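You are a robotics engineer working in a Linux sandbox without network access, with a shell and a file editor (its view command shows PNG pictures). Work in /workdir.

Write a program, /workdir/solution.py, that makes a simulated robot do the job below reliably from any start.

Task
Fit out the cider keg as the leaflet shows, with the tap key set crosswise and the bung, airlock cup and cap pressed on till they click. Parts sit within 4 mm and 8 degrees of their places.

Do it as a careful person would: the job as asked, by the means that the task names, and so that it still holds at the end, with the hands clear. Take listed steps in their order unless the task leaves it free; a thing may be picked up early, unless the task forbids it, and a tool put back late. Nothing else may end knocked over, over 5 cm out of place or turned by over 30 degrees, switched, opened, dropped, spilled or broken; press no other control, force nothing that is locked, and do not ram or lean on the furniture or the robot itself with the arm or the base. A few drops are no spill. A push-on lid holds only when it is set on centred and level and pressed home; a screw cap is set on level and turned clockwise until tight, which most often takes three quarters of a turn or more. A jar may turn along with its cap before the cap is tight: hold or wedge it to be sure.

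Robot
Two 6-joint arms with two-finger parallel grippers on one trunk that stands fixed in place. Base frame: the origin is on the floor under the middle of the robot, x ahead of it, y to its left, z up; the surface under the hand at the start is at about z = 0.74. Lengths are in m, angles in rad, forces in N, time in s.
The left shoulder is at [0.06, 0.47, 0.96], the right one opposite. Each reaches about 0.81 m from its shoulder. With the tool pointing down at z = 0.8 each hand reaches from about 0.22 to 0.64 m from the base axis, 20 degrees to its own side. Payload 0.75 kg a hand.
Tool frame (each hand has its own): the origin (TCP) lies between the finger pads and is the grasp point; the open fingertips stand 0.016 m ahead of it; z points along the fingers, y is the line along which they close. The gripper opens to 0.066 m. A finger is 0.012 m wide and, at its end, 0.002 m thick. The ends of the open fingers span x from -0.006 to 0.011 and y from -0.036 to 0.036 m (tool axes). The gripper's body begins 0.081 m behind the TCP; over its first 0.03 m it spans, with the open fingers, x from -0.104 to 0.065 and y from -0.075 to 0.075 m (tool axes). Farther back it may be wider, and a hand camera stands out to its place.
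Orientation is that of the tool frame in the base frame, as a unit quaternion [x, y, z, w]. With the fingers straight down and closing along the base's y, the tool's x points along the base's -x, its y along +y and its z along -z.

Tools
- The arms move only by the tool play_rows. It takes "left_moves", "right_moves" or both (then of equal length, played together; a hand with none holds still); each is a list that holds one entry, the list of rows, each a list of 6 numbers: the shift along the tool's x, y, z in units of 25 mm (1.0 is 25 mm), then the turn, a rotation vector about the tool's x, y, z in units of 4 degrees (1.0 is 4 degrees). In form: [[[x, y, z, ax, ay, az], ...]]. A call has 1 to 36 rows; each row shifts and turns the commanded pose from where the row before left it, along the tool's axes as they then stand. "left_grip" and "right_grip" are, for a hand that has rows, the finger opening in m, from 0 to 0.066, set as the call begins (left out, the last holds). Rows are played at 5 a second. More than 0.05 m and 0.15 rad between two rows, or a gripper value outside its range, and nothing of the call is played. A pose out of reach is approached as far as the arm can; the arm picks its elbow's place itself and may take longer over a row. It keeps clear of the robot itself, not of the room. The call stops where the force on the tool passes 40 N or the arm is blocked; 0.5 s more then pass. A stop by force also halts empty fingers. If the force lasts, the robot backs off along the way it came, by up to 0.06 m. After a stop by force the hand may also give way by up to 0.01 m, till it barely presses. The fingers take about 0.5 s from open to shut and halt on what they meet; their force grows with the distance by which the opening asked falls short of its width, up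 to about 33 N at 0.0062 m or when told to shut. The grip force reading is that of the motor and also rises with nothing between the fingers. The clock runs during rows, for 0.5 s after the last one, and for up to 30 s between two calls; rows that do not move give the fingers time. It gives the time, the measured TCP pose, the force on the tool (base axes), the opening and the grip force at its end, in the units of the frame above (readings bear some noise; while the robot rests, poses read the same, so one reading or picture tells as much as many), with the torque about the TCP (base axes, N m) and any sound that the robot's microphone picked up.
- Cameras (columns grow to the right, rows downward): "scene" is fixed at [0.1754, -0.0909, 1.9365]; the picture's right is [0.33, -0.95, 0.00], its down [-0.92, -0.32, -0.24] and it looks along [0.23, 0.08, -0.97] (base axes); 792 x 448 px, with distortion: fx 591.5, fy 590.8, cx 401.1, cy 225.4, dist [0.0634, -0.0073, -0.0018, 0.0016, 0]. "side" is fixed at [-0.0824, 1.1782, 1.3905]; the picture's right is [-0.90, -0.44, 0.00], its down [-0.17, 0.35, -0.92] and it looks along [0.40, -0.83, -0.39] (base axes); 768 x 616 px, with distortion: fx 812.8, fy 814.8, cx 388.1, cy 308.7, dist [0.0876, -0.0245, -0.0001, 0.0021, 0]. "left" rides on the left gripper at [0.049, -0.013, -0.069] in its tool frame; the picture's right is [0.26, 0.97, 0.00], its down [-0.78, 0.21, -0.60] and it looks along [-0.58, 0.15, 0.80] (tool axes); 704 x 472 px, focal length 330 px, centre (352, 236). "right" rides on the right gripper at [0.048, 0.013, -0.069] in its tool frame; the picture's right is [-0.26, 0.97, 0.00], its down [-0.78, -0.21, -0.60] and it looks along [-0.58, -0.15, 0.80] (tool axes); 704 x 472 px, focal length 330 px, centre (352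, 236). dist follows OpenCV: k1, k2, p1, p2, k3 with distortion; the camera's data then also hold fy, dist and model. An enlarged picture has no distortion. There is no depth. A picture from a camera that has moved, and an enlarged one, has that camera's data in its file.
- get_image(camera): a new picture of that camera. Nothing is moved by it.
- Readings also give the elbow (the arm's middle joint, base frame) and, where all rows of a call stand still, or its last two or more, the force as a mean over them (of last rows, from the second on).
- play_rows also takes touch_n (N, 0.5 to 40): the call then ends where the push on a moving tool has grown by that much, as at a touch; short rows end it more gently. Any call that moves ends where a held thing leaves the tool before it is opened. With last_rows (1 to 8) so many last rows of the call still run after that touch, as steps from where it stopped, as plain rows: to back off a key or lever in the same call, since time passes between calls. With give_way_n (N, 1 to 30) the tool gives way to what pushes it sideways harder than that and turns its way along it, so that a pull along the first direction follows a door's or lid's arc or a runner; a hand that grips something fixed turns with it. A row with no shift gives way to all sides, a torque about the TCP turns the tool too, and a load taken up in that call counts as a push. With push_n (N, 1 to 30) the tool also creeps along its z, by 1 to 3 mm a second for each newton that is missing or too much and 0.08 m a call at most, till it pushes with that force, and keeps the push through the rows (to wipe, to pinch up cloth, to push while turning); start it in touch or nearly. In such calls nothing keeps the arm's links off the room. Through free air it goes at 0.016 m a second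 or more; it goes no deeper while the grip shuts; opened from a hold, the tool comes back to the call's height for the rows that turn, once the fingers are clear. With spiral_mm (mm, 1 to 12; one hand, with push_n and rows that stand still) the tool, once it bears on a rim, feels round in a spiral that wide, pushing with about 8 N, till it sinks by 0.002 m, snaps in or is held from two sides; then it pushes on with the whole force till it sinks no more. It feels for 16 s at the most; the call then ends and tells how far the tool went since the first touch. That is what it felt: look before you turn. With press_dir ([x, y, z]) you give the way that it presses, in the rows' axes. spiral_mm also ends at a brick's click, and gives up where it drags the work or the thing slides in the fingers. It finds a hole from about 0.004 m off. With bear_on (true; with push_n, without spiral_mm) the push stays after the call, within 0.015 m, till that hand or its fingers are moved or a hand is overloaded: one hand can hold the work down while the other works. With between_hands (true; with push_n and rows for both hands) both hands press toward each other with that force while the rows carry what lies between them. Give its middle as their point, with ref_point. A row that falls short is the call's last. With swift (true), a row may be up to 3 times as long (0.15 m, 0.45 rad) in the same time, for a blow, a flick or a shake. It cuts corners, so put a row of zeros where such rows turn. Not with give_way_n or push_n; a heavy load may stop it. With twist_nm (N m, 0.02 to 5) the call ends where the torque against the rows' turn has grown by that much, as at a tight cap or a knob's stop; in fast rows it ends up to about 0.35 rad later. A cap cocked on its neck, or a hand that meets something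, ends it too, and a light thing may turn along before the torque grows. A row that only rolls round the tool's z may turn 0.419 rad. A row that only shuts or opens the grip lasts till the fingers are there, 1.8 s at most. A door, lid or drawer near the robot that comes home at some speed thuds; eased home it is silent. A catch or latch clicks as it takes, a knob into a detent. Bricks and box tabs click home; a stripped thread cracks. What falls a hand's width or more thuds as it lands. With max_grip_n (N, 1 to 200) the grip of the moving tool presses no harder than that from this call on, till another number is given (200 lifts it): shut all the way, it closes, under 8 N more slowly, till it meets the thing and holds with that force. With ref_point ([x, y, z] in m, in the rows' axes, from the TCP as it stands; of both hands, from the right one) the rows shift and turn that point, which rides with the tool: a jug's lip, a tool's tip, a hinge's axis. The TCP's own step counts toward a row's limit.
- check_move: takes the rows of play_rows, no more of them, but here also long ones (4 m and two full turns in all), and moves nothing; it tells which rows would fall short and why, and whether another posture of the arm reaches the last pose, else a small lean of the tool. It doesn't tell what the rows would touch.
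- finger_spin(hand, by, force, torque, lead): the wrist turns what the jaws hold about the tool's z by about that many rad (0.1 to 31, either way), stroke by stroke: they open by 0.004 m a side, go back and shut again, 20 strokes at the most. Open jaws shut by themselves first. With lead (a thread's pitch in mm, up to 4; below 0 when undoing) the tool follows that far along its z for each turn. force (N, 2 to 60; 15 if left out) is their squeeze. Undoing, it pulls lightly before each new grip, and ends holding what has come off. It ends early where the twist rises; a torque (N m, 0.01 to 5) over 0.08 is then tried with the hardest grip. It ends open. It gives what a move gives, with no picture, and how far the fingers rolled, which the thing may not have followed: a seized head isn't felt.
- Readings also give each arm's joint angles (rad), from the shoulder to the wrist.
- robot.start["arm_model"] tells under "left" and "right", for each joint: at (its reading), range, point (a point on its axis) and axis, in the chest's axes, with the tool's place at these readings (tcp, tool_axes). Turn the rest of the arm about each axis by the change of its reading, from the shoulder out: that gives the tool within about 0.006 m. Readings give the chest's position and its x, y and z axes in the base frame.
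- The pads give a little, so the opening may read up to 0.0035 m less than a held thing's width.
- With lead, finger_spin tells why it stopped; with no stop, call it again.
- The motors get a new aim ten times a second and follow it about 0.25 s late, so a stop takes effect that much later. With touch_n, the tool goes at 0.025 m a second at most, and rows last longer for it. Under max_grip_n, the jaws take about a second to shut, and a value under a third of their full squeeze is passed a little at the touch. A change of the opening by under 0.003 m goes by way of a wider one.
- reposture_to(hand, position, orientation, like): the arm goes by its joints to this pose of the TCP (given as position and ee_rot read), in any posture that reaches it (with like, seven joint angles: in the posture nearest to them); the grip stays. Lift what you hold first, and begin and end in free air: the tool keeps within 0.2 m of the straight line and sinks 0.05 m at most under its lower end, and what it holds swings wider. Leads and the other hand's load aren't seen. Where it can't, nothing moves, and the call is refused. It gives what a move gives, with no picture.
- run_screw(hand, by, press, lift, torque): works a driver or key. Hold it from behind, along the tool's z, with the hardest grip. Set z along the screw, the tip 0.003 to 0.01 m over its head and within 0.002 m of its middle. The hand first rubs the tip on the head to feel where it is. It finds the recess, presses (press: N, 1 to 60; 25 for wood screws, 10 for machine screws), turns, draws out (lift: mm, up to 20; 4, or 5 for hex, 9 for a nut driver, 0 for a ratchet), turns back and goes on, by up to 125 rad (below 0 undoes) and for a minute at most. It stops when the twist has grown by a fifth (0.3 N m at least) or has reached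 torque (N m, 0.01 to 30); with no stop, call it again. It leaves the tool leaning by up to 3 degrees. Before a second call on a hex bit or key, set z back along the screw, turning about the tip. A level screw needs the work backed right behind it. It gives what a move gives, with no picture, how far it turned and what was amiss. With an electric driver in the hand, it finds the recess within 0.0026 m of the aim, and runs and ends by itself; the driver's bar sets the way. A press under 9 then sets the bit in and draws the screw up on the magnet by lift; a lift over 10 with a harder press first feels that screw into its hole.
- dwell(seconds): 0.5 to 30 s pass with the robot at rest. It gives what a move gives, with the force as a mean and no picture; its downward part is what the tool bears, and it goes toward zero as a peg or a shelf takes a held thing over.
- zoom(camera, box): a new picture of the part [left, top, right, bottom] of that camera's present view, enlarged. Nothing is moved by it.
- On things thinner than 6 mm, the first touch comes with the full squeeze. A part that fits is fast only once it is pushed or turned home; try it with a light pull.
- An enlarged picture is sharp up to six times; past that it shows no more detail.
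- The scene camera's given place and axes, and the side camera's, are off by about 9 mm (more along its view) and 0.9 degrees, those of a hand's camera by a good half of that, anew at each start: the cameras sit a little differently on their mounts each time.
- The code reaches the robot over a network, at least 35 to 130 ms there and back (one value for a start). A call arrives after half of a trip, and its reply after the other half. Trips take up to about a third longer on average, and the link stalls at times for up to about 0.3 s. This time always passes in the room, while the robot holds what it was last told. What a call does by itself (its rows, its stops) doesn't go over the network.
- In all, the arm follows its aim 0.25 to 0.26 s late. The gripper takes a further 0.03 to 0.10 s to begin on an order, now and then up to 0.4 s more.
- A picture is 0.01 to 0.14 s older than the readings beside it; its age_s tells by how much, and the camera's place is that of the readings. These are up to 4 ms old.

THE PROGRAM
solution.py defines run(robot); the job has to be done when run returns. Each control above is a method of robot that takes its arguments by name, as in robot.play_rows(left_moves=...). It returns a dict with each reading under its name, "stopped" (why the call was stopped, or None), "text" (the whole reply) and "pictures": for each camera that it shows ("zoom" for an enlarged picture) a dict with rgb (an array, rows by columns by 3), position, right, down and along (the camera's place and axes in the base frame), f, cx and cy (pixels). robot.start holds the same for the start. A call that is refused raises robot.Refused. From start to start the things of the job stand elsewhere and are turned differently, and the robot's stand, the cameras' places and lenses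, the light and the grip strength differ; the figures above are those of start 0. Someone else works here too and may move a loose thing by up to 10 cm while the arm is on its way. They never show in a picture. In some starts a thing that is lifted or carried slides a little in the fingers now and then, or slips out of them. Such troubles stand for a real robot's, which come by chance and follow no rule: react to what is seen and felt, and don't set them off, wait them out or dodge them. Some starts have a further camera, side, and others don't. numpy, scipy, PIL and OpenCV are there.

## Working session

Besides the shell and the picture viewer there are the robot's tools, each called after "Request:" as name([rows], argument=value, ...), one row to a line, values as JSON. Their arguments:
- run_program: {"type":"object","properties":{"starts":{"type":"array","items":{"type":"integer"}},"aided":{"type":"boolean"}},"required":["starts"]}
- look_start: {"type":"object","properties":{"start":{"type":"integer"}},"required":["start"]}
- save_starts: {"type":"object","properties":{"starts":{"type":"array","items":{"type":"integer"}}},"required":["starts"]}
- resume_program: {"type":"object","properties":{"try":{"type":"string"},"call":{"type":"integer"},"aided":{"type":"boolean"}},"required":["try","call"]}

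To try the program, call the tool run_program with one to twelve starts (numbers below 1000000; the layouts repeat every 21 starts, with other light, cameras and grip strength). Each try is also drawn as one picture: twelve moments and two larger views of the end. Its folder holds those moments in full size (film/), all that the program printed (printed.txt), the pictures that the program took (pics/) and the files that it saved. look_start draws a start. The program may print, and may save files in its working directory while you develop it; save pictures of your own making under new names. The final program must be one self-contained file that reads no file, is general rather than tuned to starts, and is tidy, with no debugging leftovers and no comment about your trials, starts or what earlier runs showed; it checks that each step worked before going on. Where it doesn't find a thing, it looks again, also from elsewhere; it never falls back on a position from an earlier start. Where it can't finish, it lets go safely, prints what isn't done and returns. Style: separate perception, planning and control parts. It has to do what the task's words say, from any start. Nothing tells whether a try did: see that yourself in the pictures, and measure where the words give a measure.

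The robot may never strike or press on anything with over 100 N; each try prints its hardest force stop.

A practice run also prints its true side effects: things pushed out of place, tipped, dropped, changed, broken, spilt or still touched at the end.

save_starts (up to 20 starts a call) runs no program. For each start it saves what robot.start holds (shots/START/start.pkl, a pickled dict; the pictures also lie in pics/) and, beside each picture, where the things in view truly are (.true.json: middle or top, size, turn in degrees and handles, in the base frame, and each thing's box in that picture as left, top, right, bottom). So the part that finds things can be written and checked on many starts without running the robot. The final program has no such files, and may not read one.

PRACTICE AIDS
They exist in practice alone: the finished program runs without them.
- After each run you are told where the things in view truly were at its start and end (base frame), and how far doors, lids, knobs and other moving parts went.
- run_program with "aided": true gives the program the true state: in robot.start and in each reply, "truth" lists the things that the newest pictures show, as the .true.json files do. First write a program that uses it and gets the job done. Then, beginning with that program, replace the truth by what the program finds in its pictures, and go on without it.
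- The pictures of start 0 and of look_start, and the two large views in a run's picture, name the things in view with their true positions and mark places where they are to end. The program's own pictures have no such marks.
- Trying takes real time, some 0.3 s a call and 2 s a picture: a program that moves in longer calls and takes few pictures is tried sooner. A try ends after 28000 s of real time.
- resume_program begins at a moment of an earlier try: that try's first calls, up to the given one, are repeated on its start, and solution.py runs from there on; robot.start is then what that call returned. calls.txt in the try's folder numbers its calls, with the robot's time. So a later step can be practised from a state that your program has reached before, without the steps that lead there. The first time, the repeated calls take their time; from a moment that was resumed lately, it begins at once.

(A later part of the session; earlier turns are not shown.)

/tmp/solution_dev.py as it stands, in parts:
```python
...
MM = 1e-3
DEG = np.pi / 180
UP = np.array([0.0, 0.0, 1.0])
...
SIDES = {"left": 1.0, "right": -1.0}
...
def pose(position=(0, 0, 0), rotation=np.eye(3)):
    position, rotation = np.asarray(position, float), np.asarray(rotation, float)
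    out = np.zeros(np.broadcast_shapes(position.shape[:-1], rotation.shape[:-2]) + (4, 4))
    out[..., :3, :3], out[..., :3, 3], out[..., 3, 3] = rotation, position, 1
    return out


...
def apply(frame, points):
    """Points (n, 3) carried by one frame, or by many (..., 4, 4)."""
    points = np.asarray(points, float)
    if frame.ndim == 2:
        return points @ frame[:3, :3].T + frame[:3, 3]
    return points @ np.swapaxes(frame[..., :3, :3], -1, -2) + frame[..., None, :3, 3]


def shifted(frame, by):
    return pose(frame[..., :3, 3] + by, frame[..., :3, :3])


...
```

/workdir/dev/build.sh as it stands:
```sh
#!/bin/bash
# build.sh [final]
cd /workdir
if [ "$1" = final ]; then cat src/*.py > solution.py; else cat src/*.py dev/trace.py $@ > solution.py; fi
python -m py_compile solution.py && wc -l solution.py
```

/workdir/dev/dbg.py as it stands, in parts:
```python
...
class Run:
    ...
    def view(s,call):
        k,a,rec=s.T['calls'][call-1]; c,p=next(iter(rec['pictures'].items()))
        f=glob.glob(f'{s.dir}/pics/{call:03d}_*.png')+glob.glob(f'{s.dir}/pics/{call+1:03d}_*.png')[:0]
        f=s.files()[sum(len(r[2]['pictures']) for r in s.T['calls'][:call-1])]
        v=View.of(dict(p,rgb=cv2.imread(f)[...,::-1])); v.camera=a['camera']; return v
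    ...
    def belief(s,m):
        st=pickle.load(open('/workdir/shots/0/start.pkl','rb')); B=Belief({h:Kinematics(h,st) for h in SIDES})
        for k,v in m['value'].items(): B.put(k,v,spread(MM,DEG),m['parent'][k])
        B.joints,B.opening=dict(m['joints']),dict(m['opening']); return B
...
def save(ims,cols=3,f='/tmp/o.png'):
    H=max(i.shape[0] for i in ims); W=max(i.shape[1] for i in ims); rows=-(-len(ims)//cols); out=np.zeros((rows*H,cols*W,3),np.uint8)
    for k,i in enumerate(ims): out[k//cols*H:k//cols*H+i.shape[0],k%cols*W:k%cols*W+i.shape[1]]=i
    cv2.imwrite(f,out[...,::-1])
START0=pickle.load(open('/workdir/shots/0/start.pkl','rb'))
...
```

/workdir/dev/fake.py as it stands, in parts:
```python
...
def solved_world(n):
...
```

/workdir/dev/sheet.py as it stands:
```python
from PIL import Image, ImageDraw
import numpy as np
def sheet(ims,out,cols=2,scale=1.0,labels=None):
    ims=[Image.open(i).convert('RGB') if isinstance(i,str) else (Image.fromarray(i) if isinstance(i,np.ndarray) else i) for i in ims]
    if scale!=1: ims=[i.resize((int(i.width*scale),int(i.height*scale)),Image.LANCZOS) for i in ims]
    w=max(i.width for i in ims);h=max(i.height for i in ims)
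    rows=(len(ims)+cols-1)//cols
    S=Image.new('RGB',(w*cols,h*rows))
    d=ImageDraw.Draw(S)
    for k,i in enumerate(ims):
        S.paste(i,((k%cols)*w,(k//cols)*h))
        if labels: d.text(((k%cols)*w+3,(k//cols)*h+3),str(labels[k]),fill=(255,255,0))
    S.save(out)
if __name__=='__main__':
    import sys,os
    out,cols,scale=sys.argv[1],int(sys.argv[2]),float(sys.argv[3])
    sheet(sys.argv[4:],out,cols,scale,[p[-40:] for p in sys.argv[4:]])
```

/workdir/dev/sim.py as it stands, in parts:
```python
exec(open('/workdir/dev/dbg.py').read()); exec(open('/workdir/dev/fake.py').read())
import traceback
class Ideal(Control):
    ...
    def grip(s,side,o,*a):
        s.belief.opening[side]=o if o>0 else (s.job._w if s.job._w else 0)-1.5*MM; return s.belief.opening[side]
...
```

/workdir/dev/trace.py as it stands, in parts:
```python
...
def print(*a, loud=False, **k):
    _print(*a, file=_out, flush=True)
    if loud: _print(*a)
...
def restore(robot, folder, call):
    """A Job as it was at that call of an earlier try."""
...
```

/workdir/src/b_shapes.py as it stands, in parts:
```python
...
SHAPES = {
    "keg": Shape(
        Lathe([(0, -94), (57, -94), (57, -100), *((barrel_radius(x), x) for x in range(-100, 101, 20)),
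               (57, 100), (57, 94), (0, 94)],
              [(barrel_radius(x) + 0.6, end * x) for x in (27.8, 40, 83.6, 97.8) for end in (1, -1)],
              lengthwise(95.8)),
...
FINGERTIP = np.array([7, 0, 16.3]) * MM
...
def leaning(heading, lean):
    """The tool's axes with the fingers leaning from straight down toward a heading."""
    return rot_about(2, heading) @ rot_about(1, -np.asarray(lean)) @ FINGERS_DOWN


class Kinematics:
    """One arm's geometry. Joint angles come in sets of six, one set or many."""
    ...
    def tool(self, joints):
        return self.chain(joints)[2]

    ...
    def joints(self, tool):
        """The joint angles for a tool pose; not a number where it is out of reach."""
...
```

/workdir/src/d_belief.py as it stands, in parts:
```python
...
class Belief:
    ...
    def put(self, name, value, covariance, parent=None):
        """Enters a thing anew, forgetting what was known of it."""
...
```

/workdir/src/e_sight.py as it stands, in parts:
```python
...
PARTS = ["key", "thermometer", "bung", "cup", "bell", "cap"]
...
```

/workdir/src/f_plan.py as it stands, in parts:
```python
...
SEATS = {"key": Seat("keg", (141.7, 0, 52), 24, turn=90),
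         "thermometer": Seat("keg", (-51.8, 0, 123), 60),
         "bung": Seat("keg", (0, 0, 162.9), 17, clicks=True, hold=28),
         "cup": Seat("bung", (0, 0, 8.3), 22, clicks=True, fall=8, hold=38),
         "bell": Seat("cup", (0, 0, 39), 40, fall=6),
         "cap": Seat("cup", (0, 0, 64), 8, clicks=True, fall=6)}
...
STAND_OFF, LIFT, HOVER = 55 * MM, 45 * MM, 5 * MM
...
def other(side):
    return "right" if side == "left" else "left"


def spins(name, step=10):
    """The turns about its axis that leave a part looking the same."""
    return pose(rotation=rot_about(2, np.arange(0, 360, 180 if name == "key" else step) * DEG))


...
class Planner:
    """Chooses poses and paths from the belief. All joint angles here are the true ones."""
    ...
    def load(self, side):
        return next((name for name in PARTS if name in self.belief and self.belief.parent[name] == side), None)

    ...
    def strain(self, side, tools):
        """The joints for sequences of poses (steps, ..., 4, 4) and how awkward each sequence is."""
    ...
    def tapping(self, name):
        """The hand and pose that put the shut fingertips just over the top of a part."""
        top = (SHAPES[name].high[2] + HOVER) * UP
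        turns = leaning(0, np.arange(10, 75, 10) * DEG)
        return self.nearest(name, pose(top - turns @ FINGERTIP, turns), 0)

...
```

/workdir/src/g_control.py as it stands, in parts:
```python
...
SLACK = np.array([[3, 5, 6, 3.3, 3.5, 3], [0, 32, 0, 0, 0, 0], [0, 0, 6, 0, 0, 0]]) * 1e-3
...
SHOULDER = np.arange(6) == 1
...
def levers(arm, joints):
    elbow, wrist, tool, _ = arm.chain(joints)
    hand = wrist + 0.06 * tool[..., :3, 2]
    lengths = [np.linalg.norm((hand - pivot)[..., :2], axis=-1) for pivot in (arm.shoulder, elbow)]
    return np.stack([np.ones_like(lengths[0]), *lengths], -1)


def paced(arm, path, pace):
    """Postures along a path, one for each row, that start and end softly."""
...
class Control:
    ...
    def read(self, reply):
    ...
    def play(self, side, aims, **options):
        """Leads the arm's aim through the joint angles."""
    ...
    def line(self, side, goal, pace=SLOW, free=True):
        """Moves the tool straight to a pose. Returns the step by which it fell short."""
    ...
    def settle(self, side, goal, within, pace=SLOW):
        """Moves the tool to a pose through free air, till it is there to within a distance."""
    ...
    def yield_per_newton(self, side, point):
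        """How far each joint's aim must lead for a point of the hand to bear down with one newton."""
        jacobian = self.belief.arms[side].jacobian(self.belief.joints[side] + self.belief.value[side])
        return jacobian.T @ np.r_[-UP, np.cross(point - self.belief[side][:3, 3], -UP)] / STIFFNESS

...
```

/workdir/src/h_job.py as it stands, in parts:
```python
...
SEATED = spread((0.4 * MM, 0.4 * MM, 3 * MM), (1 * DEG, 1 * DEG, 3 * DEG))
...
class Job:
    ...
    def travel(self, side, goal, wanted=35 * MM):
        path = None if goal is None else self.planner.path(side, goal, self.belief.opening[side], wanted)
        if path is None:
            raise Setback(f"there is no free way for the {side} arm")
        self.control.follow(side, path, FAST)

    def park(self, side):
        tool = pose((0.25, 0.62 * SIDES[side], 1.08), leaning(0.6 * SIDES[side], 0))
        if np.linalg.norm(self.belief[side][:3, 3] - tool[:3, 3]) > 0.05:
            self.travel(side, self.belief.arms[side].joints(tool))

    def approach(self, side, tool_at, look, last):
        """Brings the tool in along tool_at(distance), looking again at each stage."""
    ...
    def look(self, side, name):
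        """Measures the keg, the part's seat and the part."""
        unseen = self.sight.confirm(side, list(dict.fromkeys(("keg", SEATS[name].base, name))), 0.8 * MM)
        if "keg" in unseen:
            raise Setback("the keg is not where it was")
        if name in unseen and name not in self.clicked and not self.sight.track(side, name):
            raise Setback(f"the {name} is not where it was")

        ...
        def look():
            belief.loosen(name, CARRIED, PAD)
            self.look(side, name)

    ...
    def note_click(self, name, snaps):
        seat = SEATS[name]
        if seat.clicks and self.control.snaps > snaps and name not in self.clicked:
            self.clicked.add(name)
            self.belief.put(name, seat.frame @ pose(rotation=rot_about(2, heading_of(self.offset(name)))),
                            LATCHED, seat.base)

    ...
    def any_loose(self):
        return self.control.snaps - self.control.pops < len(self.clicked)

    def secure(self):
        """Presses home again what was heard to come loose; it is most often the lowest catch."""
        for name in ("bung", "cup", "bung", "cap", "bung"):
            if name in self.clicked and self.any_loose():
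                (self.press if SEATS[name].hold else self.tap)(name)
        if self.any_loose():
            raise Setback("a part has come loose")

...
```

```bash
cd /workdir; cat > /tmp/mv.py <<'E'
exec(open('/workdir/dev/dbg.py').read())
np.set_printoptions(precision=2)
D=[]
AR={s:Kinematics(s,START0) for s in SIDES}
for d in sorted(glob.glob('/workdir/runs/0[23][891]_start*')):
    if not d.split('/')[-1][:3] in('028','029','031'): continue
    try: T=pickle.load(open(d+'/trace.pkl','rb'))
    except Exception: continue
    for m in T['moves']:
        if not m['free']: continue
        A=AR[m['side']]; post=paced(A,m['path'],m['pace']); last=exp=m['q0']; lead=m['aim0']-last; 
        for j,s in zip(post,levers(A,post)@SLACK):
            lead=np.clip(lead+8*(j-last),-s,s); aim=j+lead; last=j; exp=np.clip(exp,aim-s,aim+s)
        D.append(dict(run=d.split('/')[-1],side=m['side'],call=m['call'],want=m['path'][-1]-m['q0'],got=m['q']-m['q0'],exp=exp-m['q0'],daim=aim-m['aim0'],lead0=m['aim0']-m['q0'],lead=lead,slack=s,q=m['q'],
          err=(A.tool(m['q'])[:3,3]-A.tool(m['path'][-1])[:3,3]),dist=np.linalg.norm(A.tool(m['q0'])[:3,3]-A.tool(m['path'][-1])[:3,3])))
pickle.dump(D,open('/tmp/D.pkl','wb'))
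for lo,hi in((0,.006),(.006,.025),(.025,.06),(.06,2)):
    S=[d for d in D if lo<=d['dist']<hi]; g=lambda k:np.array([d[k] for d in S])*1e3
    e=g('got')-g('exp'); print('dist',lo,hi,len(S),'tool err rms',np.sqrt((g('err')**2).mean(0)),'joint rms',np.sqrt((e**2).mean(0)),'exp-want',np.sqrt(((g('exp')-g('want'))**2).mean(0)))
    X=np.c_[g('lead')-g('lead0'),np.ones(len(S))]
    W=np.linalg.lstsq(X,e,rcond=None)[0]; print(W.T); print('resid',(e-X@W).std(0))
E
python /tmp/mv.py
```

```text
dist 0 0.006 417 tool err rms [0.91 0.91 1.86] joint rms [1.72 2.43 5.07 4.81 4.5  4.87] exp-want [0.12 1.68 0.34 0.09 0.13 0.08]
[[ 0.12 -0.01 -0.01  0.06 -0.01  0.02 -0.01]
 [ 0.09  0.01 -0.    0.01 -0.01 -0.    0.48]
 [-0.02  0.03  0.19  0.02  0.17 -0.04 -0.31]
 [-0.06  0.02  0.02  0.38  0.13  0.17  0.11]
 [-0.   -0.02 -0.06  0.04  0.16  0.01 -0.35]
 [-0.01 -0.02 -0.03  0.06 -0.1   0.19 -0.11]]
resid [1.64 2.36 4.73 4.61 4.39 4.82]
dist 0.006 0.025 394 tool err rms [0.88 0.81 2.03] joint rms [1.71 3.5  6.63 4.86 5.72 5.48] exp-want [0.1  0.89 0.04 0.07 0.02 0.07]
[[ 0.24 -0.02 -0.01  0.07 -0.   -0.06 -0.04]
 [ 0.02  0.04  0.1   0.08 -0.07  0.04  0.21]
 [ 0.22  0.06  0.08 -0.01  0.41 -0.11 -0.34]
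 [-0.24  0.01 -0.05  0.25 -0.15  0.3  -0.52]
 [-0.12 -0.06  0.07  0.08 -0.11  0.25  0.01]
 [ 0.2  -0.01  0.08  0.06  0.13 -0.1   0.14]]
resid [1.52 3.31 6.32 4.65 5.42 5.4 ]
dist 0.025 0.06 972 tool err rms [1.4  1.   1.91] joint rms [2.96 4.96 7.14 5.57 6.16 6.  ] exp-want [0.06 0.52 0.21 0.08 0.04 0.06]
[[ 0.2   0.   -0.01 -0.01 -0.   -0.05  0.02]
 [ 0.04  0.    0.04  0.05  0.07  0.09 -0.03]
 [-0.07  0.04  0.03 -0.05  0.03 -0.06  0.1 ]
 [ 0.04 -0.01 -0.01  0.32 -0.05  0.    0.26]
 [ 0.08 -0.03 -0.   -0.04 -0.01 -0.02 -0.18]
 [-0.03  0.   -0.03  0.15 -0.01  0.26 -0.37]]
resid [2.87 4.93 7.07 5.41 6.11 5.9 ]
dist 0.06 2 933 tool err rms [3.22 1.42 3.44] joint rms [ 7.49 10.56 11.44  8.58  9.5   6.27] exp-want [0.   0.   0.   0.02 0.03 0.  ]
[[ 0.18 -0.01  0.05  0.06  0.09 -0.25  0.55]
 [-0.3   0.02 -0.02 -0.16 -0.19  0.23 -0.64]
 [ 0.16  0.02  0.13  0.13  0.26 -0.14 -0.35]
 [ 0.32 -0.01  0.03 -0.07  0.21  0.07  0.39]
 [ 0.4  -0.01 -0.01  0.1  -0.03 -0.04  0.96]
 [ 0.05 -0.   -0.05  0.04 -0.14 -0.12 -0.18]]
resid [ 7.34 10.41 11.27  8.39  9.34  6.18]
```

```bash
cd /workdir; L=runs/031_start1/log.txt; n=$(grep -n "SETBACK" $L | head -1 | cut -d: -f1); sed -n "$((n-6)),$((n+22))p" $L | cut -c1-130; cat > /tmp/v.py <<'E'
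exec(open('/workdir/dev/dbg.py').read())
R=Run('031_start1')
cs=[i+1 for i,(k,a,r) in enumerate(R.T['calls']) if r['pictures'] and 109<=i+1<=125]
print(cs)
save([R.view(c).rgb.astype(np.uint8) for c in [109,cs[1]]+cs[-6:-2]],2)
E
python /tmp/v.py
```

```text
#105 t=192 BRING_IN_REACH thermometer
   #106 move r 590mm short[1.4 0.2 0.1][-0.6 -0.3 0.2] F[7.0 -4.4 4.9]
#106 t=199 GRASP thermometer L x0 z70 w40 p30 o62 c1.1
   #107 grip l 62 -> 61.6 F0
   #108 move l 592mm short[0.4 -0.2 0.2][-0.2 -0.3 0.0] F[-12.9 6.3 0.0]
   #109 see l/thermometer 0.15 n56 d[-0.7 0.4 -1.1][0.1 -0.3 -0.1] sd[2.3 1.4 5.0]
#109 SETBACK the thermometer is not where it was
#109 t=206 RECOVER
   #110 grip l 66 -> 65.8 F0
   #111 grip r 30 -> 30.0 F0
#111 t=208 SURVEY
   #112 move l 591mm short[-0.6 0.2 3.2][0.2 0.1 -0.0] F[6.3 4.3 3.5]
   #114 see s/keg 0.93 n183 d[-0.1 0.0 0.2][0.0 -0.0 -0.1] sd[0.6 0.6 0.9]
   #115 see s/leaflet 0.55 n71 d[-0.8 -0.2 1.0][-0.2 0.0 -0.0] sd[0.9 0.9 1.2]
   #116 see s/tall block 0.82 n129 d[0.6 -0.3 -0.7][0.1 -0.0 0.6] sd[0.6 0.5 1.0]
   #117 see s/low block 0.75 n138 d[0.1 -0.1 -1.1][0.1 -0.0 0.0] sd[0.5 0.5 0.9]
   #118 see s/bung 0.97 n104 d[-0.1 -0.3 0.3][-0.1 -0.1 -0.3] sd[0.8 1.5 4.0]
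   #119 see s/cap 0.91 n150 d[0.4 -0.6 -2.6][0.0 0.0 1.6] sd[1.0 1.5 4.8]
   #120 see s/bell 0.72 n123 d[-1.6 1.8 4.4][-0.2 -0.2 -4.1] sd[1.6 1.6 4.9]
   #121 see s/thermometer 0.09 n63 d[0.2 0.3 -0.5][-0.1 -0.1 0.2] sd[2.1 1.0 5.0]
   #124 search scene thermometer False
   #125 see s/cup 0.58 n167 d[0.1 -0.1 -0.7][0.0 -0.0 0.4] sd[1.6 0.5 4.4]
#125 t=213 FIT thermometer
#125 t=213 PICK thermometer
#125 SETBACK the thermometer is not to be seen
#125 t=213 RECOVER
   #126 grip l 66 -> 65.8 F0
   #127 grip r 39 -> 38.9 F0
#127 t=217 SURVEY
[109, 113, 114, 115, 116, 117, 118, 119, 120, 121, 122, 123, 124, 125]
```

View /tmp/o.png

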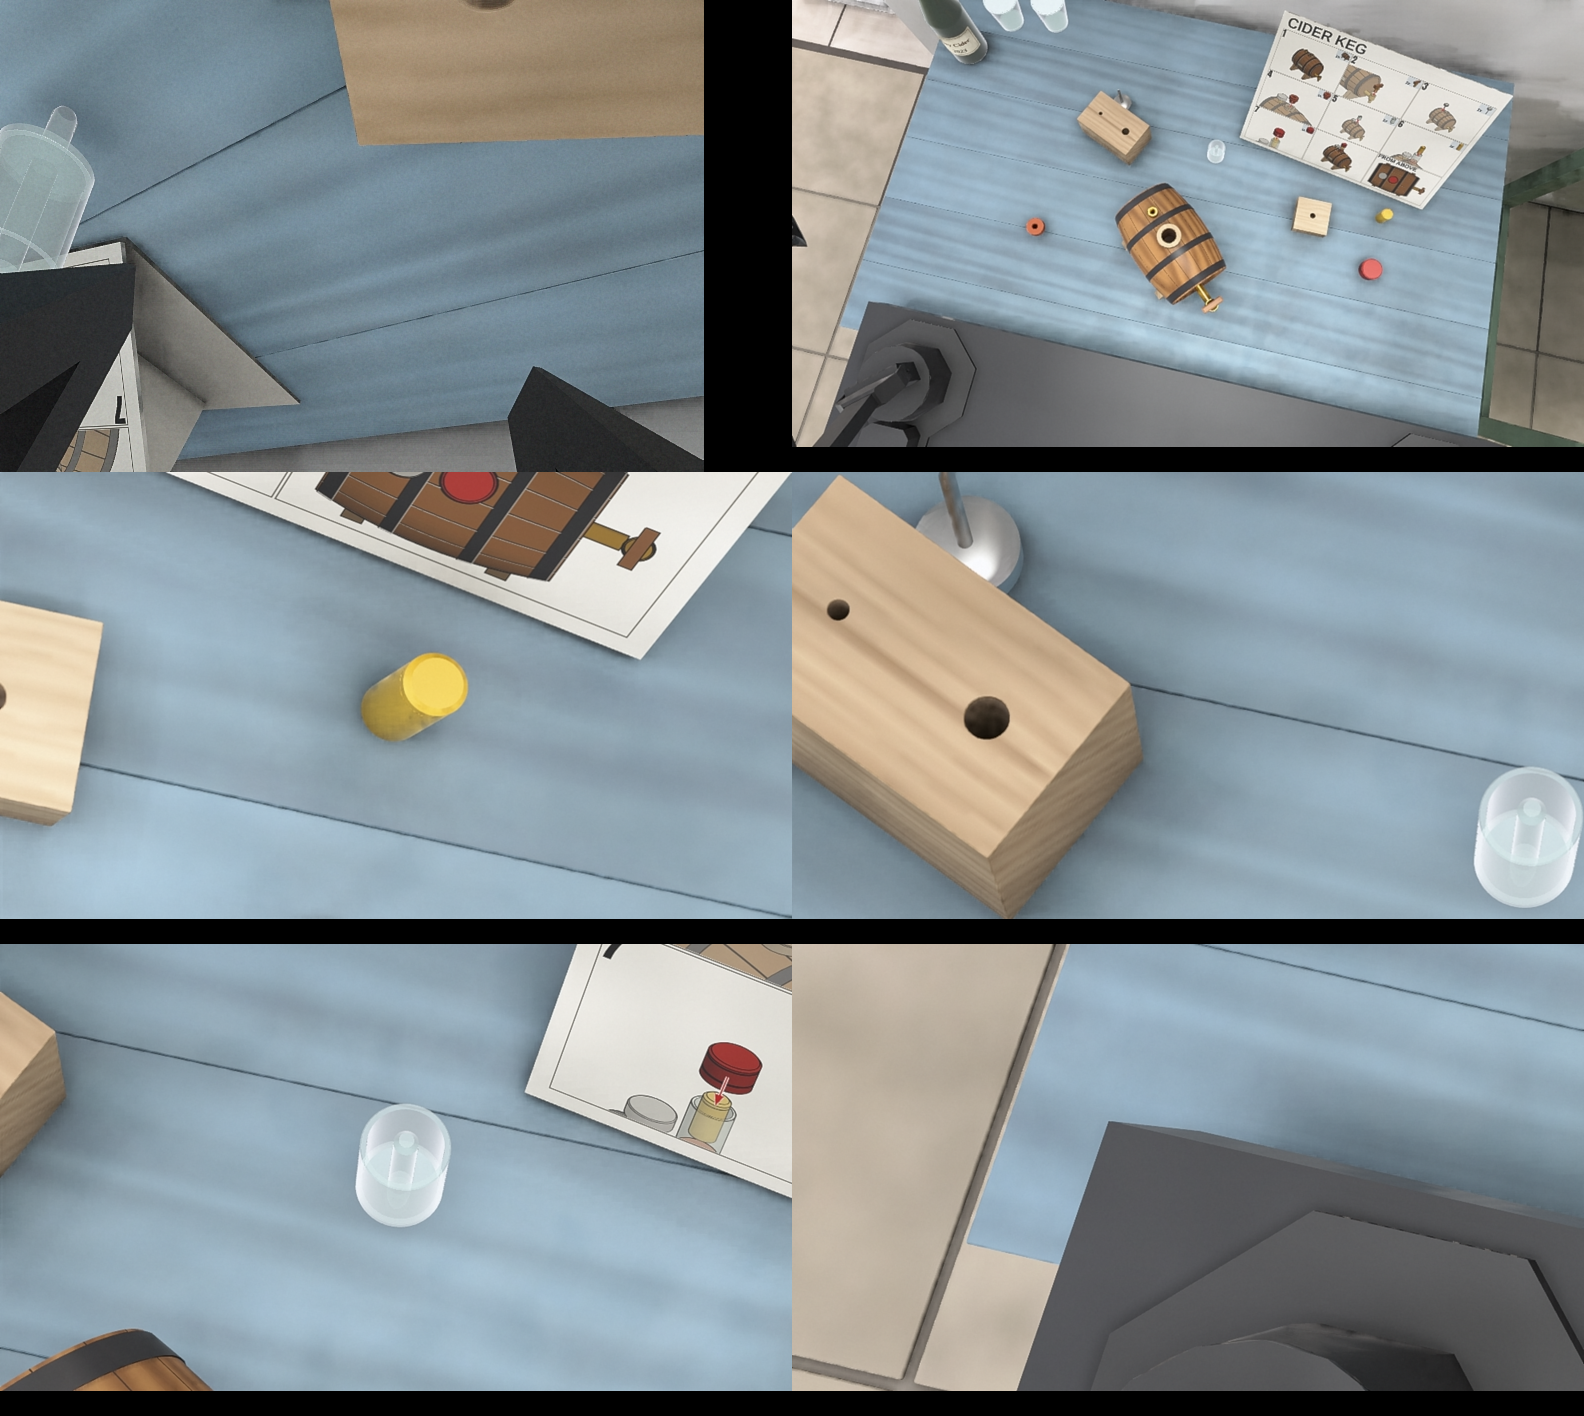

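```bash
cd /workdir; for d in runs/029_* runs/031_*; do awk -v d=$(basename $d) '/ t=[0-9]+ (PICK|INSERT|TAP|PRESS|PASS)/{st=$3" "$4} /TEXT/{ if ($0 ~ /pop/) s=s" ["st": pop]"; else if ($0 !~ /heard: (snap|click)/) s=s" <"st":"substr($0,index($0,"TEXT")+5,70)">" } END{if(s)print d,s}' $d/log.txt; done; cat src/d_belief.py | sed -n 18,103p; grep -n "def hidden" -A28 src/c_vision.py
```

```text
029_start10  [TAP cap: pop]
029_start17  [TAP cap: pop] [PRESS bung: pop]
031_start11  [TAP cap: pop]
031_start15  [TAP cap: pop]
031_start16  [TAP cap: pop]
031_start19  [TAP cap: pop]
031_start4  [TAP cap: pop]
031_start8  [TAP cup: pop] [INSERT bell: pop]
031_start9  [TAP cap: pop]

    def __init__(self, arms):
        self.arms, self.joints, self.opening = arms, {}, {}
        self.value, self.parent, self.slot, self.covariance = {}, {}, {}, np.zeros((0, 0))
        for side in arms:
            self.put(side, np.zeros(6), JOINT_ERRORS)

    def put(self, name, value, covariance, parent=None):
        """Enters a thing anew, forgetting what was known of it."""
        if name not in self.slot:
            self.slot[name] = slice(len(self.covariance), len(self.covariance) + 6)
            self.covariance = np.pad(self.covariance, (0, 6))
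        slot = self.slot[name]
        self.covariance[slot], self.covariance[:, slot] = 0, 0
        self.covariance[slot, slot] = covariance
        self.value[name], self.parent[name] = value, parent

    def drop(self, name):
        self.value.pop(name, None)

    def __contains__(self, name):
        return name in self.value and (self.parent[name] is None or self.parent[name] in self)

    def __getitem__(self, name):
        return self.locate(name)[0]

    def locate(self, name):
        """The pose in the room, and how it moves with the filter's state."""
        slope = np.zeros((6, len(self.covariance)))
        if name is None:
            return np.eye(4), slope
        if name in self.arms:
            joints = self.joints[name] + self.value[name]
            slope[:, self.slot[name]] = self.arms[name].jacobian(joints)
            return self.arms[name].tool(joints), slope
        base, slope = self.locate(self.parent[name])
        frame = base @ self.value[name]
        slope = lever(frame[:3, 3] - base[:3, 3]) @ slope
        slope[:, self.slot[name]] = np.kron(np.eye(2), base[:3, :3])
        return frame, slope

    def rides_on(self, name, base):
        return name is not None and (name == base or self.rides_on(self.parent[name], base))

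    def things(self, *but):
        """Every known thing as (shape, pose)."""
        return [(shape, self[name]) for name, shape in SHAPES.items() if name in self and name not in but]

    def body(self, side):
        return self.arms[side].body(self.joints[side] + self.value[side], self.opening[side])

    def relative(self, name, other):
        """The thing's pose in the room, and how it moves with the state as seen from the other."""
        (frame, slope), (base, base_slope) = self.locate(name), self.locate(other)
        return frame, slope - lever(frame[:3, 3] - base[:3, 3]) @ base_slope

    def doubt(self, name, other):
        slope = self.relative(name, other)[1]
        return slope @ self.covariance @ slope.T

    def hand_over(self, name, parent):
        """Lets the thing ride on another parent from now on."""
        (frame, slope), base = self.relative(name, parent), self[parent]
        change = np.eye(len(self.covariance))
        change[self.slot[name]] = np.kron(np.eye(2), base[:3, :3].T) @ slope
        self.covariance = change @ self.covariance @ change.T
        self.value[name], self.parent[name] = inverse(base) @ frame, parent

    def loosen(self, name, covariance, pivot=None):
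        """Allows for the thing having moved, round a pivot; both are given in its parent's frame."""
        if pivot is not None:
            shift = lever(self.value[name][:3, 3] - pivot)
            covariance = shift @ covariance @ shift.T
        self.covariance[self.slot[name], self.slot[name]] += covariance

    def learn(self, name, other, fit, prior):
        """Takes in a fit of the thing as seen from the other, made under that prior covariance."""
        frame, slope = self.relative(name, other)
        gain = self.covariance @ slope.T @ np.linalg.inv(prior)
        step = step_between(frame, fit.frame)
        change = gain @ step
        curvature = spread(0.03 * np.linalg.norm(step[:3]), 0.03 * np.linalg.norm(step[3:]))
        self.covariance = self.covariance - gain @ (prior - fit.covariance - curvature) @ gain.T
        for key, value in self.value.items():
            part = change[self.slot[key]]
            self.value[key] = value + part if key in self.arms else nudged(value, part)
69:def hidden(points, eye, covers):
70-    """Which of the points lie behind one of the covers, each a (shape, pose, margin)."""
71-    out = np.zeros(len(points), bool)
72-    for shape, frame, margin in covers:
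73-        starts, end = apply(inverse(frame), points), apply(inverse(frame), eye)
74-        ways, lengths = unit(end - starts), np.linalg.norm(end - starts, axis=1)
75-        for solid in () if shape.clear else shape.solids:
76-            with np.errstate(divide="ignore", invalid="ignore"):
77-                sides = (np.array([solid.corners.min(0) - margin, solid.corners.max(0) + margin])[:, None] - starts) / ways
78-            enter = np.maximum(sides.min(0).max(1), RAY_STEPS[0])
79-            leave = np.minimum(sides.max(0).min(1), lengths - 20 * MM)
80-            rays = (enter < leave) & ~out
81-            if rays.any():
82-                trail = starts[rays] + np.linspace(enter[rays], leave[rays], 24)[..., None] * ways[rays]
83-                out[rays] = (solid.distance(trail) < margin).any(0)
84-    return out
85-
86-
87-def visible_edges(view, shape, frame, covers, step):
88-    """The shape's edges that the view shows: points and tangents in the shape's own frame.
89-
90-    The points are a step apart at the shape's middle, and closer where it is nearer the camera.
91-    """
92-    eye = apply(inverse(frame), view.eye)
93-    points, tangents = shape.edges(eye, step / 3)
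94-    ways = unit(eye - points)
95-    shares = np.linalg.norm(eye - shape.middle) / np.linalg.norm(eye - points, axis=1) / 3
96-    keep = np.diff(np.floor(np.cumsum(shares)), prepend=0) > 0
97-    keep &= view.contains(view.project(apply(frame, points)), 3)
```

```bash
cd /workdir; for s in 11 15 16 19 4 9 6 12 14 18; do L=runs/031_start$s/log.txt; n=$(grep -n "TAP cap" $L | head -1 | cut -d: -f1); echo "== $s $(sed -n ${n}p $L)"; sed -n "$n,\$p" $L | awk '/PRESS|PUT_KEG/{exit} /tap\[|TEXT/{print}' | tail -6 | cut -c1-110; done; cat dev/x3.py
```

```text
== 11 #289 t=460 TAP cap
     #309 tap[-0.0 1.0 1.4] F[-8.5 -9.4 3.4] lead[0.0 33.5 4.3 0.5 4.4 -0.0]
     #310 tap[0.1 0.7 0.5] F[-9.2 -9.2 4.1] lead[0.0 37.4 5.8 0.2 5.3 -0.0]
     #311 tap[-0.1 1.0 1.4] F[-2.8 -3.3 10.1] lead[0.0 43.2 9.4 -0.1 8.2 -0.0]
   #312 TEXT heard: snap
     #312 tap[-0.1 0.8 0.0] F[7.2 6.8 18.8] lead[0.0 50.0 7.5 -1.5 15.4 -0.0]
     #313 tap[2.1 -1.3 16.7] F[0.9 -0.6 -4.1] lead[0.0 -25.9 -8.0 3.0 0.0 -2.0]
== 15 #281 t=441 TAP cap
     #299 tap[-0.4 0.9 1.3] F[-3.8 -3.0 6.3] lead[0.0 35.7 10.0 0.8 0.8 -0.0]
     #300 tap[-0.7 0.9 1.3] F[0.3 0.1 10.7] lead[0.0 41.1 11.7 -0.7 4.0 -0.0]
   #301 TEXT heard: snap
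     #301 tap[-0.3 -0.1 -0.8] F[-6.4 -6.4 6.7] lead[0.0 45.5 13.7 1.9 1.9 -2.0]
   #302 TEXT heard: pop
     #302 tap[-0.3 -2.1 19.3] F[0.5 0.2 -4.7] lead[0.0 -20.8 -1.0 0.0 -5.0 0.0]
== 16 #288 t=438 TAP cap
   #309 TEXT heard: pop
     #309 tap[0.4 -3.6 1.4] F[1.1 1.6 11.0] lead[0.0 30.8 14.8 4.7 0.8 -0.0]
     #310 tap[0.4 -3.6 0.8] F[-2.6 -2.5 7.8] lead[0.0 35.1 14.1 4.4 5.0 -0.0]
   #311 TEXT heard: snap
     #311 tap[0.4 -3.2 -0.6] F[-5.1 -6.5 8.5] lead[0.0 38.3 15.8 3.1 5.5 -0.0]
     #312 tap[0.2 1.0 18.6] F[2.5 2.7 -3.4] lead[-4.0 -23.0 4.0 7.0 -6.0 -4.0]
== 19 #274 t=425 TAP cap
   #293 TEXT heard: pop
     #293 tap[0.6 -0.5 0.9] F[-5.9 -7.7 6.8] lead[-1.0 37.7 9.0 0.4 4.5 0.0]
     #294 tap[0.8 -0.7 0.5] F[-8.8 -10.6 7.0] lead[-1.0 40.5 15.8 -0.4 3.0 0.0]
   #295 TEXT heard: snap
     #295 tap[0.9 -0.9 -0.7] F[-5.7 -7.2 10.7] lead[-1.0 45.4 17.1 -0.9 6.4 0.0]
     #296 tap[0.6 0.7 19.0] F[9.2 9.9 2.6] lead[-1.0 -23.2 5.0 -2.0 0.0 0.0]
== 4 #276 t=436 TAP cap
     #298 tap[-1.0 0.6 0.3] F[2.4 3.8 10.7] lead[1.0 30.8 -2.4 -3.1 8.0 2.0]
     #299 tap[-1.0 0.7 -0.3] F[4.4 6.5 13.3] lead[1.0 35.5 -3.6 -3.4 10.9 2.0]
     #300 tap[-1.0 0.7 -0.3] F[-0.1 0.8 12.2] lead[1.0 40.6 -2.0 -4.0 12.7 2.0]
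   #301 TEXT heard: snap, pop
     #301 tap[-1.0 0.7 -1.5] F[-3.4 -3.7 10.4] lead[1.0 44.8 -0.1 -4.8 14.9 2.0]
     #302 tap[-1.9 -1.2 10.7] F[2.0 2.9 -4.0] lead[-4.0 -29.5 -5.0 5.0 2.0 -2.0]
== 9 #338 t=516 TAP cap
     #360 tap[1.7 0.5 0.3] F[-1.7 1.0 13.7] lead[-2.0 54.6 14.6 5.9 13.9 0.0]
     #361 tap[0.9 0.7 1.4] F[-9.6 7.5 13.3] lead[0.0 63.0 23.0 4.8 11.5 0.0]
     #362 tap[1.4 0.8 0.6] F[2.6 -3.4 24.4] lead[0.0 71.9 27.0 4.1 16.3 0.0]
     #363 tap[1.6 1.2 0.8] F[6.8 -4.3 32.5] lead[0.0 84.9 30.4 5.5 23.5 0.0]
     #364 tap[1.3 0.7 0.5] F[1.1 -0.3 30.8] lead[0.0 99.9 35.1 7.4 27.8 0.0]
     #365 tap[0.8 -1.5 14.8] F[9.8 -5.9 1.9] lead[-2.0 -23.3 4.0 2.0 -5.0 -1.0]
== 6 #263 t=391 TAP cap
     #283 tap[0.1 1.5 0.5] F[1.7 2.1 8.7] lead[0.0 25.9 5.1 0.0 0.7 0.0]
     #284 tap[0.3 2.1 0.6] F[-4.9 -5.4 5.3] lead[0.0 29.2 6.2 2.0 3.4 0.0]
     #285 tap[0.5 1.7 0.5] F[-3.0 -3.1 7.2] lead[0.0 33.1 7.5 2.1 2.1 0.0]
   #286 TEXT heard: snap
     #286 tap[0.4 1.8 -0.5] F[-5.7 -6.9 7.6] lead[0.0 33.8 12.0 2.1 0.1 0.0]
     #287 tap[0.9 0.5 13.8] F[4.9 4.9 -0.2] lead[0.0 -25.9 6.0 2.0 -2.0 0.0]
== 12 #286 t=412 TAP cap
     #302 tap[0.7 -0.7 2.1] F[-1.8 -2.1 2.3] lead[0.0 20.5 -4.0 4.0 0.0 -2.0]
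     #303 tap[0.8 0.2 2.2] F[2.2 1.5 4.2] lead[0.0 22.9 -4.0 4.0 5.0 -2.0]
     #304 tap[0.7 -0.6 0.8] F[-2.2 -2.4 2.7] lead[0.0 24.3 -2.0 4.0 -1.9 -2.0]
   #305 TEXT heard: snap
     #305 tap[0.8 -0.3 0.5] F[-11.1 -9.8 0.6] lead[0.0 27.7 -3.5 4.3 2.9 -2.0]
     #306 tap[0.5 -1.4 16.0] F[11.6 9.2 2.1] lead[0.0 -22.7 -2.0 4.0 0.0 -2.0]
== 14 #232 t=324 TAP cap
     #246 tap[2.6 0.4 1.1] F[-5.0 -7.5 5.5] lead[2.0 35.0 -1.9 -9.1 8.7 3.0]
     #247 tap[2.5 0.4 1.8] F[0.0 0.7 9.0] lead[2.0 40.2 1.7 -15.1 9.4 10.0]
     #248 tap[2.1 -0.4 1.6] F[-4.5 -7.0 7.7] lead[2.0 46.4 5.6 -19.4 5.6 8.0]
   #249 TEXT heard: snap
     #249 tap[3.7 -0.3 0.7] F[-7.9 -9.7 10.3] lead[2.0 53.9 8.9 -12.1 8.6 0.0]
     #250 tap[4.0 -3.4 14.3] F[-0.2 -0.9 -5.0] lead[4.0 -18.3 -18.0 2.0 -2.0 5.0]
== 18 #239 t=333 TAP cap
     #260 tap[0.0 0.4 0.5] F[-3.2 -5.0 4.9] lead[0.0 31.0 -0.2 7.9 5.4 -5.0]
     #261 tap[-0.0 0.7 0.8] F[1.5 3.6 9.0] lead[0.0 35.4 1.2 8.6 10.2 -5.0]
     #262 tap[-0.1 0.0 0.3] F[-6.5 -9.4 5.6] lead[0.0 40.8 3.0 8.5 9.4 -5.0]
   #263 TEXT heard: snap
     #263 tap[-0.5 0.3 -0.3] F[-2.5 -3.0 10.2] lead[0.0 45.1 7.1 7.5 12.4 -5.0]
     #264 tap[-0.7 -1.9 16.2] F[1.9 2.5 -3.5] lead[0.0 -23.2 -2.0 0.0 -3.0 4.0]
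def _run(robot):
    J = restore(robot, '017_start3', 169); B, C = J.belief, J.control; h = 'right'; arm = B.arms[h]
    C.grip(h, 0.058); B.put('cup', pose((0, 0, 0.0095)), LATCHED, 'bung')
    R = B[h][:3, :3]; C.line(h, shifted(B[h], 0.05 * UP)); C.grip(h, 0)
    TIP = np.array([8.2, 0, 16.3]) * MM
    def at(up): return pose(apply(B['cup'], (0, 0, 0.079 + up)) - R @ TIP, R)
    J.sight.confirm(h, ['keg', 'cup'])
    C.line(h, at(0.012)); C.settle(h, at(0.004), 0.8 * MM); C.relax(h)
    q0 = B.joints[h].copy(); slack = levers(arm, q0) @ SLACK
    for n in range(14):
        rel = lambda: apply(inverse(B['cup']), apply(B[h], TIP)) - [0, 0, 0.079]
        F = min(max(n - 2, 0), 5); P = apply(B[h], TIP)
        give = arm.jacobian(q0 + B.value[h]).T @ np.r_[-F * UP, np.cross(P - B[h][:3, 3], -F * UP)] / STIFFNESS
        aim = q0 + give; aim[1] = q0[1] + slack[1] + 0.003 * (n + 1)
        C.play(h, [aim]); print(n, _s(rel() / MM), _s(C.reply[h + '_contact_force']), _s((B.joints[h] - q0) * 1e3), C.reply.get('heard'), loud=True)
        if C.reply.get('heard'): break
    aim = q0.copy(); aim[1] -= 0.045; C.play(h, [aim]); print(C.reply.get('heard'), robot.dwell(seconds=2).get('heard'), loud=True)
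```

```bash
cd /workdir; L=runs/031_start9/log.txt; n=$(grep -n "INSERT cap" $L | head -1 | cut -d: -f1); sed -n "$n,\$p" $L | grep -v " see " | tail -n +10 | cut -c1-110 | head -64
```

```text
   #334 move l 7mm short[0.5 0.5 -0.3][0.4 -0.1 0.1] F[-12.3 3.3 2.2]
   #335 grip l 64 -> 63.5 F0
   #336 move l 55mm short[0.0 0.9 1.4][0.1 -0.2 -0.1] F[12.9 -3.8 -3.9]
      cap in seat: [-0.0 -0.0 1.6] tilt [0.1 -0.4]
#338 t=516 TAP cap
   #339 grip l 0 -> 0.0 F26
   #340 move l 103mm short[-1.8 -1.1 -3.3][0.5 0.3 -0.2] F[-15.5 11.7 -9.1]
      cap in seat: [-0.1 0.1 1.4] tilt [0.2 -0.5]
   #343 move l 38mm short[1.3 -1.3 0.2][-0.3 -0.3 0.1] F[14.6 -11.4 5.1]
      cap in seat: [-0.1 0.1 1.3] tilt [-0.0 -0.3]
   #346 move l 20mm short[1.8 -0.4 1.6][-0.2 -0.2 -0.0] F[15.2 -10.8 4.6]
   #347 move l 2mm short[-0.1 0.0 -6.2][0.6 0.2 -0.1] F[-12.4 9.5 -6.2]
   #348 move l 6mm short[-0.3 -0.3 3.0][-0.3 -0.2 0.0] F[-8.5 6.8 -2.2]
   #349 TEXT heard: snap
   #349 move l 3mm short[0.1 0.5 3.0][-0.0 -0.3 -0.1] F[3.5 -1.7 -1.1]
     #350 tap[0.8 0.4 3.5] F[-11.8 9.3 -4.2] lead[0.0 16.6 4.0 0.0 -1.0 0.0]
     #351 tap[1.9 -0.1 3.5] F[-3.5 3.7 1.1] lead[-2.0 19.8 4.0 0.0 -1.0 0.0]
     #352 tap[1.6 0.2 1.1] F[-12.4 10.1 -4.1] lead[-2.0 19.0 4.0 2.0 -1.0 0.0]
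     #353 tap[1.7 0.4 1.5] F[-6.2 5.9 -0.3] lead[-2.0 22.3 5.0 2.0 -1.0 0.0]
     #354 tap[1.7 0.4 1.5] F[0.3 0.3 4.7] lead[-2.0 25.5 5.0 2.0 -1.0 0.0]
     #355 tap[1.8 0.6 1.6] F[-6.5 5.0 3.8] lead[-2.0 28.7 6.0 2.4 1.5 0.0]
   #356 TEXT heard: pop
     #356 tap[1.7 0.4 1.5] F[-11.2 8.0 2.5] lead[-2.0 32.6 7.2 2.9 2.4 0.0]
     #357 tap[2.6 1.4 0.6] F[-6.6 5.7 9.3] lead[-2.0 35.2 7.6 1.5 11.6 0.0]
     #358 tap[2.0 1.0 0.6] F[4.4 -3.1 14.1] lead[-2.0 40.8 9.7 3.9 9.3 0.0]
     #359 tap[1.9 0.8 0.8] F[-7.2 6.5 8.9] lead[-2.0 49.1 8.7 4.7 14.4 0.0]
     #360 tap[1.7 0.5 0.3] F[-1.7 1.0 13.7] lead[-2.0 54.6 14.6 5.9 13.9 0.0]
     #361 tap[0.9 0.7 1.4] F[-9.6 7.5 13.3] lead[0.0 63.0 23.0 4.8 11.5 0.0]
     #362 tap[1.4 0.8 0.6] F[2.6 -3.4 24.4] lead[0.0 71.9 27.0 4.1 16.3 0.0]
     #363 tap[1.6 1.2 0.8] F[6.8 -4.3 32.5] lead[0.0 84.9 30.4 5.5 23.5 0.0]
     #364 tap[1.3 0.7 0.5] F[1.1 -0.3 30.8] lead[0.0 99.9 35.1 7.4 27.8 0.0]
     #365 tap[0.8 -1.5 14.8] F[9.8 -5.9 1.9] lead[-2.0 -23.3 4.0 2.0 -5.0 -1.0]
   #366 move l 30mm short[-0.2 0.7 0.5][0.3 0.2 0.0] F[-14.9 11.0 -8.3]
#366 t=546 PRESS bung
   #367 grip l 58 -> 58.0 F0
   #368 move l 62mm short[2.0 -1.3 0.1][-0.2 -0.3 -0.1] F[-8.5 10.4 -3.7]
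      bung in seat: [0.0 -0.0 0.4] tilt [-0.3 0.5]
   #370 move l 55mm short[-1.3 0.6 2.2][-0.1 -0.2 -0.0] F[-3.6 0.9 2.0]
      bung in seat: [0.0 0.0 0.4] tilt [-0.3 0.4]
   #372 move l 32mm short[-0.0 -0.4 -0.1][-0.1 -0.2 0.0] F[-4.5 3.2 1.1]
      bung in seat: [0.0 -0.0 0.4] tilt [-0.3 0.4]
   #375 move l 20mm short[-1.0 0.6 -1.9][0.1 0.3 0.1] F[-10.6 9.4 -1.0]
   #376 move l 2mm short[-0.1 -0.3 2.1][-0.1 -0.1 -0.1] F[3.1 -2.7 2.9]
   #377 move l 2mm short[0.3 0.7 1.5][0.0 -0.1 0.0] F[0.9 0.6 -1.3]
   #378 move l 2mm short[-0.8 0.6 -2.0][-0.1 0.1 0.3] F[-2.9 2.2 -4.5]
   #379 grip l 0 -> 33.8 F33
   #380 TEXT heard: snap
     #380 push[-1.0 1.8 -78.6] F[5.4 -3.6 12.0] lead[0.0 42.2 8.4 27.1 13.6 0.6]
   #380 push l push moved[-0.4 -0.3 -1.7][-0.0 0.1 -0.2] F[5.4 -3.6 12.0] lead[0.0 42.2 8.4 27.1 13.6 0.6]
   #381 push l relax moved[0.2 0.2 0.2][0.1 -0.1 0.0] F[-3.1 3.1 -0.4] lead[0.0 0.0 0.0 2.0 0.0 -1.0]
   #382 grip l 58 -> 57.7 F0
   #383 move l 55mm short[1.2 0.3 2.1][-0.1 -0.2 -0.2] F[6.2 -5.0 -1.8]
#383 t=568 PUT_KEG_BACK
   #385 move l 595mm short[1.3 0.9 2.4][0.1 -0.0 -0.1] F[-0.3 0.5 5.2]
real 658 s cpu 48 s calls 385 pics 153
```

```bash
cd /workdir; cat > dev/x5.py <<'E'
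def stroke(self, side, force, way, mode):
    start, tip = self.belief.joints[side], apply(self.belief[side], FINGERTIP)
    arm = self.belief.arms[side]
    give, slack = self.yield_per_newton(side, tip), levers(arm, start) @ SLACK[:, 1]
    touch = start + SHOULDER * way / np.linalg.norm((tip - arm.shoulder)[:2])
    lead = SHOULDER * slack
    down = [start + 0.8 * lead, (start + touch) / 2 + lead, touch + lead]
    press = [touch + lead + share * force * give for share in (0.33, 0.67, 1, 1)]
    if mode == 0: up = [start - lead - SHOULDER * 0.02]
    else: up = [touch - lead + force * give, touch - lead + 0.5 * force * give, touch - lead, start - lead - SHOULDER * 0.02]
    self.play(side, down + press + up)
def _run(robot):
    R = robot.r; call = int(open('/workdir/dev/case').read().split()[1]); folder = open('/workdir/dev/case').read().split()[0]
    J = restore(robot, folder, call); B, C = J.belief, J.control; name = 'cap'; log = []
    for n in range(12):
        choice = J.planner.tapping(name); side = choice.side; snaps = C.snaps
        J.park(other(side)); C.grip(side, 0)
        at = lambda above: shifted(B[name] @ choice.frame, above * UP)
        if n == 0: J.approach(side, at, lambda: J.look(side, name), 0); print('pitch %.0f' % (np.arccos(-B[side][2, 2]) / DEG), loud=True)
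        else:
            J.travel(side, B.arms[side].joints(at(0.02))); J.look(side, name); C.settle(side, at(0), 1.0 * MM)
        way = (apply(B[side], FINGERTIP) - apply(B[name], SHAPES[name].high[2] * UP))[2] - 0.8 * MM
        mode = n % 2; stroke(C, side, 10, way, mode)
        log.append('m%d w%.1f %s' % (mode, way / MM, C.reply.get('heard')))
        J.note_click(name, snaps); C.line(side, shifted(B[side], 15 * MM * UP))
        if J.any_loose(): J.secure()
    print(log, loud=True)
E
echo "031_start16 288" > dev/case; bash dev/build.sh dev/x5.py
```

```text
2116 solution.py
```

Request:
resume_program(try="031_start16", call=288)

```text
start 16: the program ran to its end; ended at 772 s after 269 calls; force stops 0; side effects: none; picture: runs/032_start16/film.png
truly, at the start (base frame, m): oak keg middle [0.504, -0.028, 0.831], turned 19.0 degrees; tap key middle [0.649, 0.212, 0.811], turned -129.0 degrees; dial thermometer middle [0.412, 0.325, 0.778], turned -157.0 degrees; airlock bell middle [0.335, -0.342, 0.763], turned 86.0 degrees; bored bung middle [0.481, 0.152, 0.755], turned 161.0 degrees; airlock cup middle [0.446, -0.225, 0.779], turned 14.0 degrees; airlock cap middle [0.513, -0.336, 0.753], turned 125.0 degrees
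truly, at the end (base frame, m): oak keg middle [0.504, -0.028, 0.831], turned 19.0 degrees; tap key middle [0.612, 0.01, 0.815], turned 110.0 degrees; dial thermometer middle [0.429, -0.054, 0.901], turned 93.0 degrees; airlock bell middle [0.478, -0.035, 0.973], turned -177.0 degrees; bored bung middle [0.478, -0.037, 0.918], turned 131.0 degrees; airlock cup middle [0.478, -0.037, 0.951], turned -36.0 degrees; airlock cap middle [0.478, -0.037, 0.989], turned -134.0 degrees; low fitting block middle [0.59, -0.25, 0.754], turned -90.0 degrees; tall fitting block middle [0.67, 0.237, 0.776], turned -128.0 degrees
pitch 31
['m0 w5.0 snap, pop', 'm1 w6.5 None', 'm0 w5.5 None', 'm1 w2.5 None', 'm0 w4.1 None', 'm1 w5.9 None', 'm0 w5.1 None', 'm1 w4.2 None', 'm0 w2.9 None', 'm1 w4.0 pop', 'm0 w4.8 None', 'm1 w4.3 pop']
real 255 s cpu 8 s calls 269 pics 61
```

```bash
cd /workdir; cat > /tmp/v.py <<'E'
exec(open('/workdir/dev/dbg.py').read()); exec(open('/workdir/dev/fake.py').read())
for n in range(21):
    R,B,S=solved_world(n); P=Planner(B)
    for name in PARTS: B.put(name,SEATS[name].frame,SEATED,SEATS[name].base)
    out=[]
    for p in (-10,0,10,20,30,40,50):
        top=(SHAPES['cap'].high[2]+HOVER)*UP; turns=leaning(0,np.array([p])*DEG)
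        frames=(spins('cap')[:,None]@pose(top-turns@FINGERTIP,turns)).reshape(-1,4,4); tools=B['cap']@frames
        out.append(min(P.strain(s,np.stack([tools,shifted(tools,0.025*UP)]))[1].min() for s in SIDES))
    print(n,B['cap'][:2,3],np.array(out))
print(B.arms['left'].limits)
E
python /tmp/v.py; grep -n "def ease" -A8 src/b_shapes.py
```

```text
0 [0.45 0.11] [0.2  1.39 0.07 0.   0.   0.02 0.12]
1 [0.41 0.07] [0.2  1.44 0.08 0.   0.   0.   0.05]
2 [ 0.45 -0.12] [0.18 1.12 0.03 0.   0.   0.02 0.12]
3 [ 0.39 -0.  ] [5.13  inf  inf 0.11 0.   0.   0.1 ]
4 [ 0.39 -0.02] [0.97  inf  inf 0.   0.   0.   0.09]
5 [ 0.34 -0.07] [0.08 0.11 0.   0.   0.   0.   0.08]
6 [ 0.36 -0.08] [0.08 0.06 0.   0.   0.   0.   0.07]
7 [ 0.36 -0.01] [0.47  inf 0.68 0.   0.   0.   0.1 ]
8 [ 0.53 -0.01] [ inf  inf  inf  inf  inf 0.17 0.03]
9 [0.55 0.14] [ inf  inf  inf 0.82 0.   0.   0.09]
10 [ 0.57 -0.22] [2.97  inf  inf 0.07 0.   0.   0.1 ]
11 [0.5  0.03] [ inf  inf  inf  inf 0.26 0.   0.04]
12 [ 0.56 -0.05] [ inf  inf  inf  inf  inf 0.04 0.05]
13 [ 0.59 -0.02] [ inf  inf  inf  inf  inf  inf 0.07]
14 [0.39 0.18] [0.04 0.   0.   0.   0.   0.04 0.15]
15 [ 0.56 -0.05] [ inf  inf  inf  inf  inf 0.04 0.05]
16 [ 0.48 -0.04] [ inf  inf  inf  inf 0.   0.   0.04]
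17 [ 0.56 -0.03] [ inf  inf  inf  inf  inf 0.45 0.03]
18 [0.45 0.03] [ inf  inf  inf 0.69 0.   0.   0.06]
19 [0.48 0.05] [ inf  inf  inf 1.15 0.   0.   0.03]
20 [ 0.33 -0.09] [0.06 0.   0.   0.   0.   0.   0.07]
[[-3.05  3.05]
 [-1.82  1.22]
 [ 0.03  3.11]
 [-3.05  3.05]
 [-1.83  2.2 ]
 [-3.05  3.05]]
172:    def ease(self, joints):
173-        """How far the posture is from a limit, a straight elbow or a straight wrist (rad)."""
174-        low = np.maximum(self.limits[:, 0], [-9, -9, ELBOW_BEND + 0.25, -9, 0.2, -9])
175-        return np.nan_to_num(np.minimum(joints - low, self.limits[:, 1] - joints).min(-1), nan=-1.0)
```

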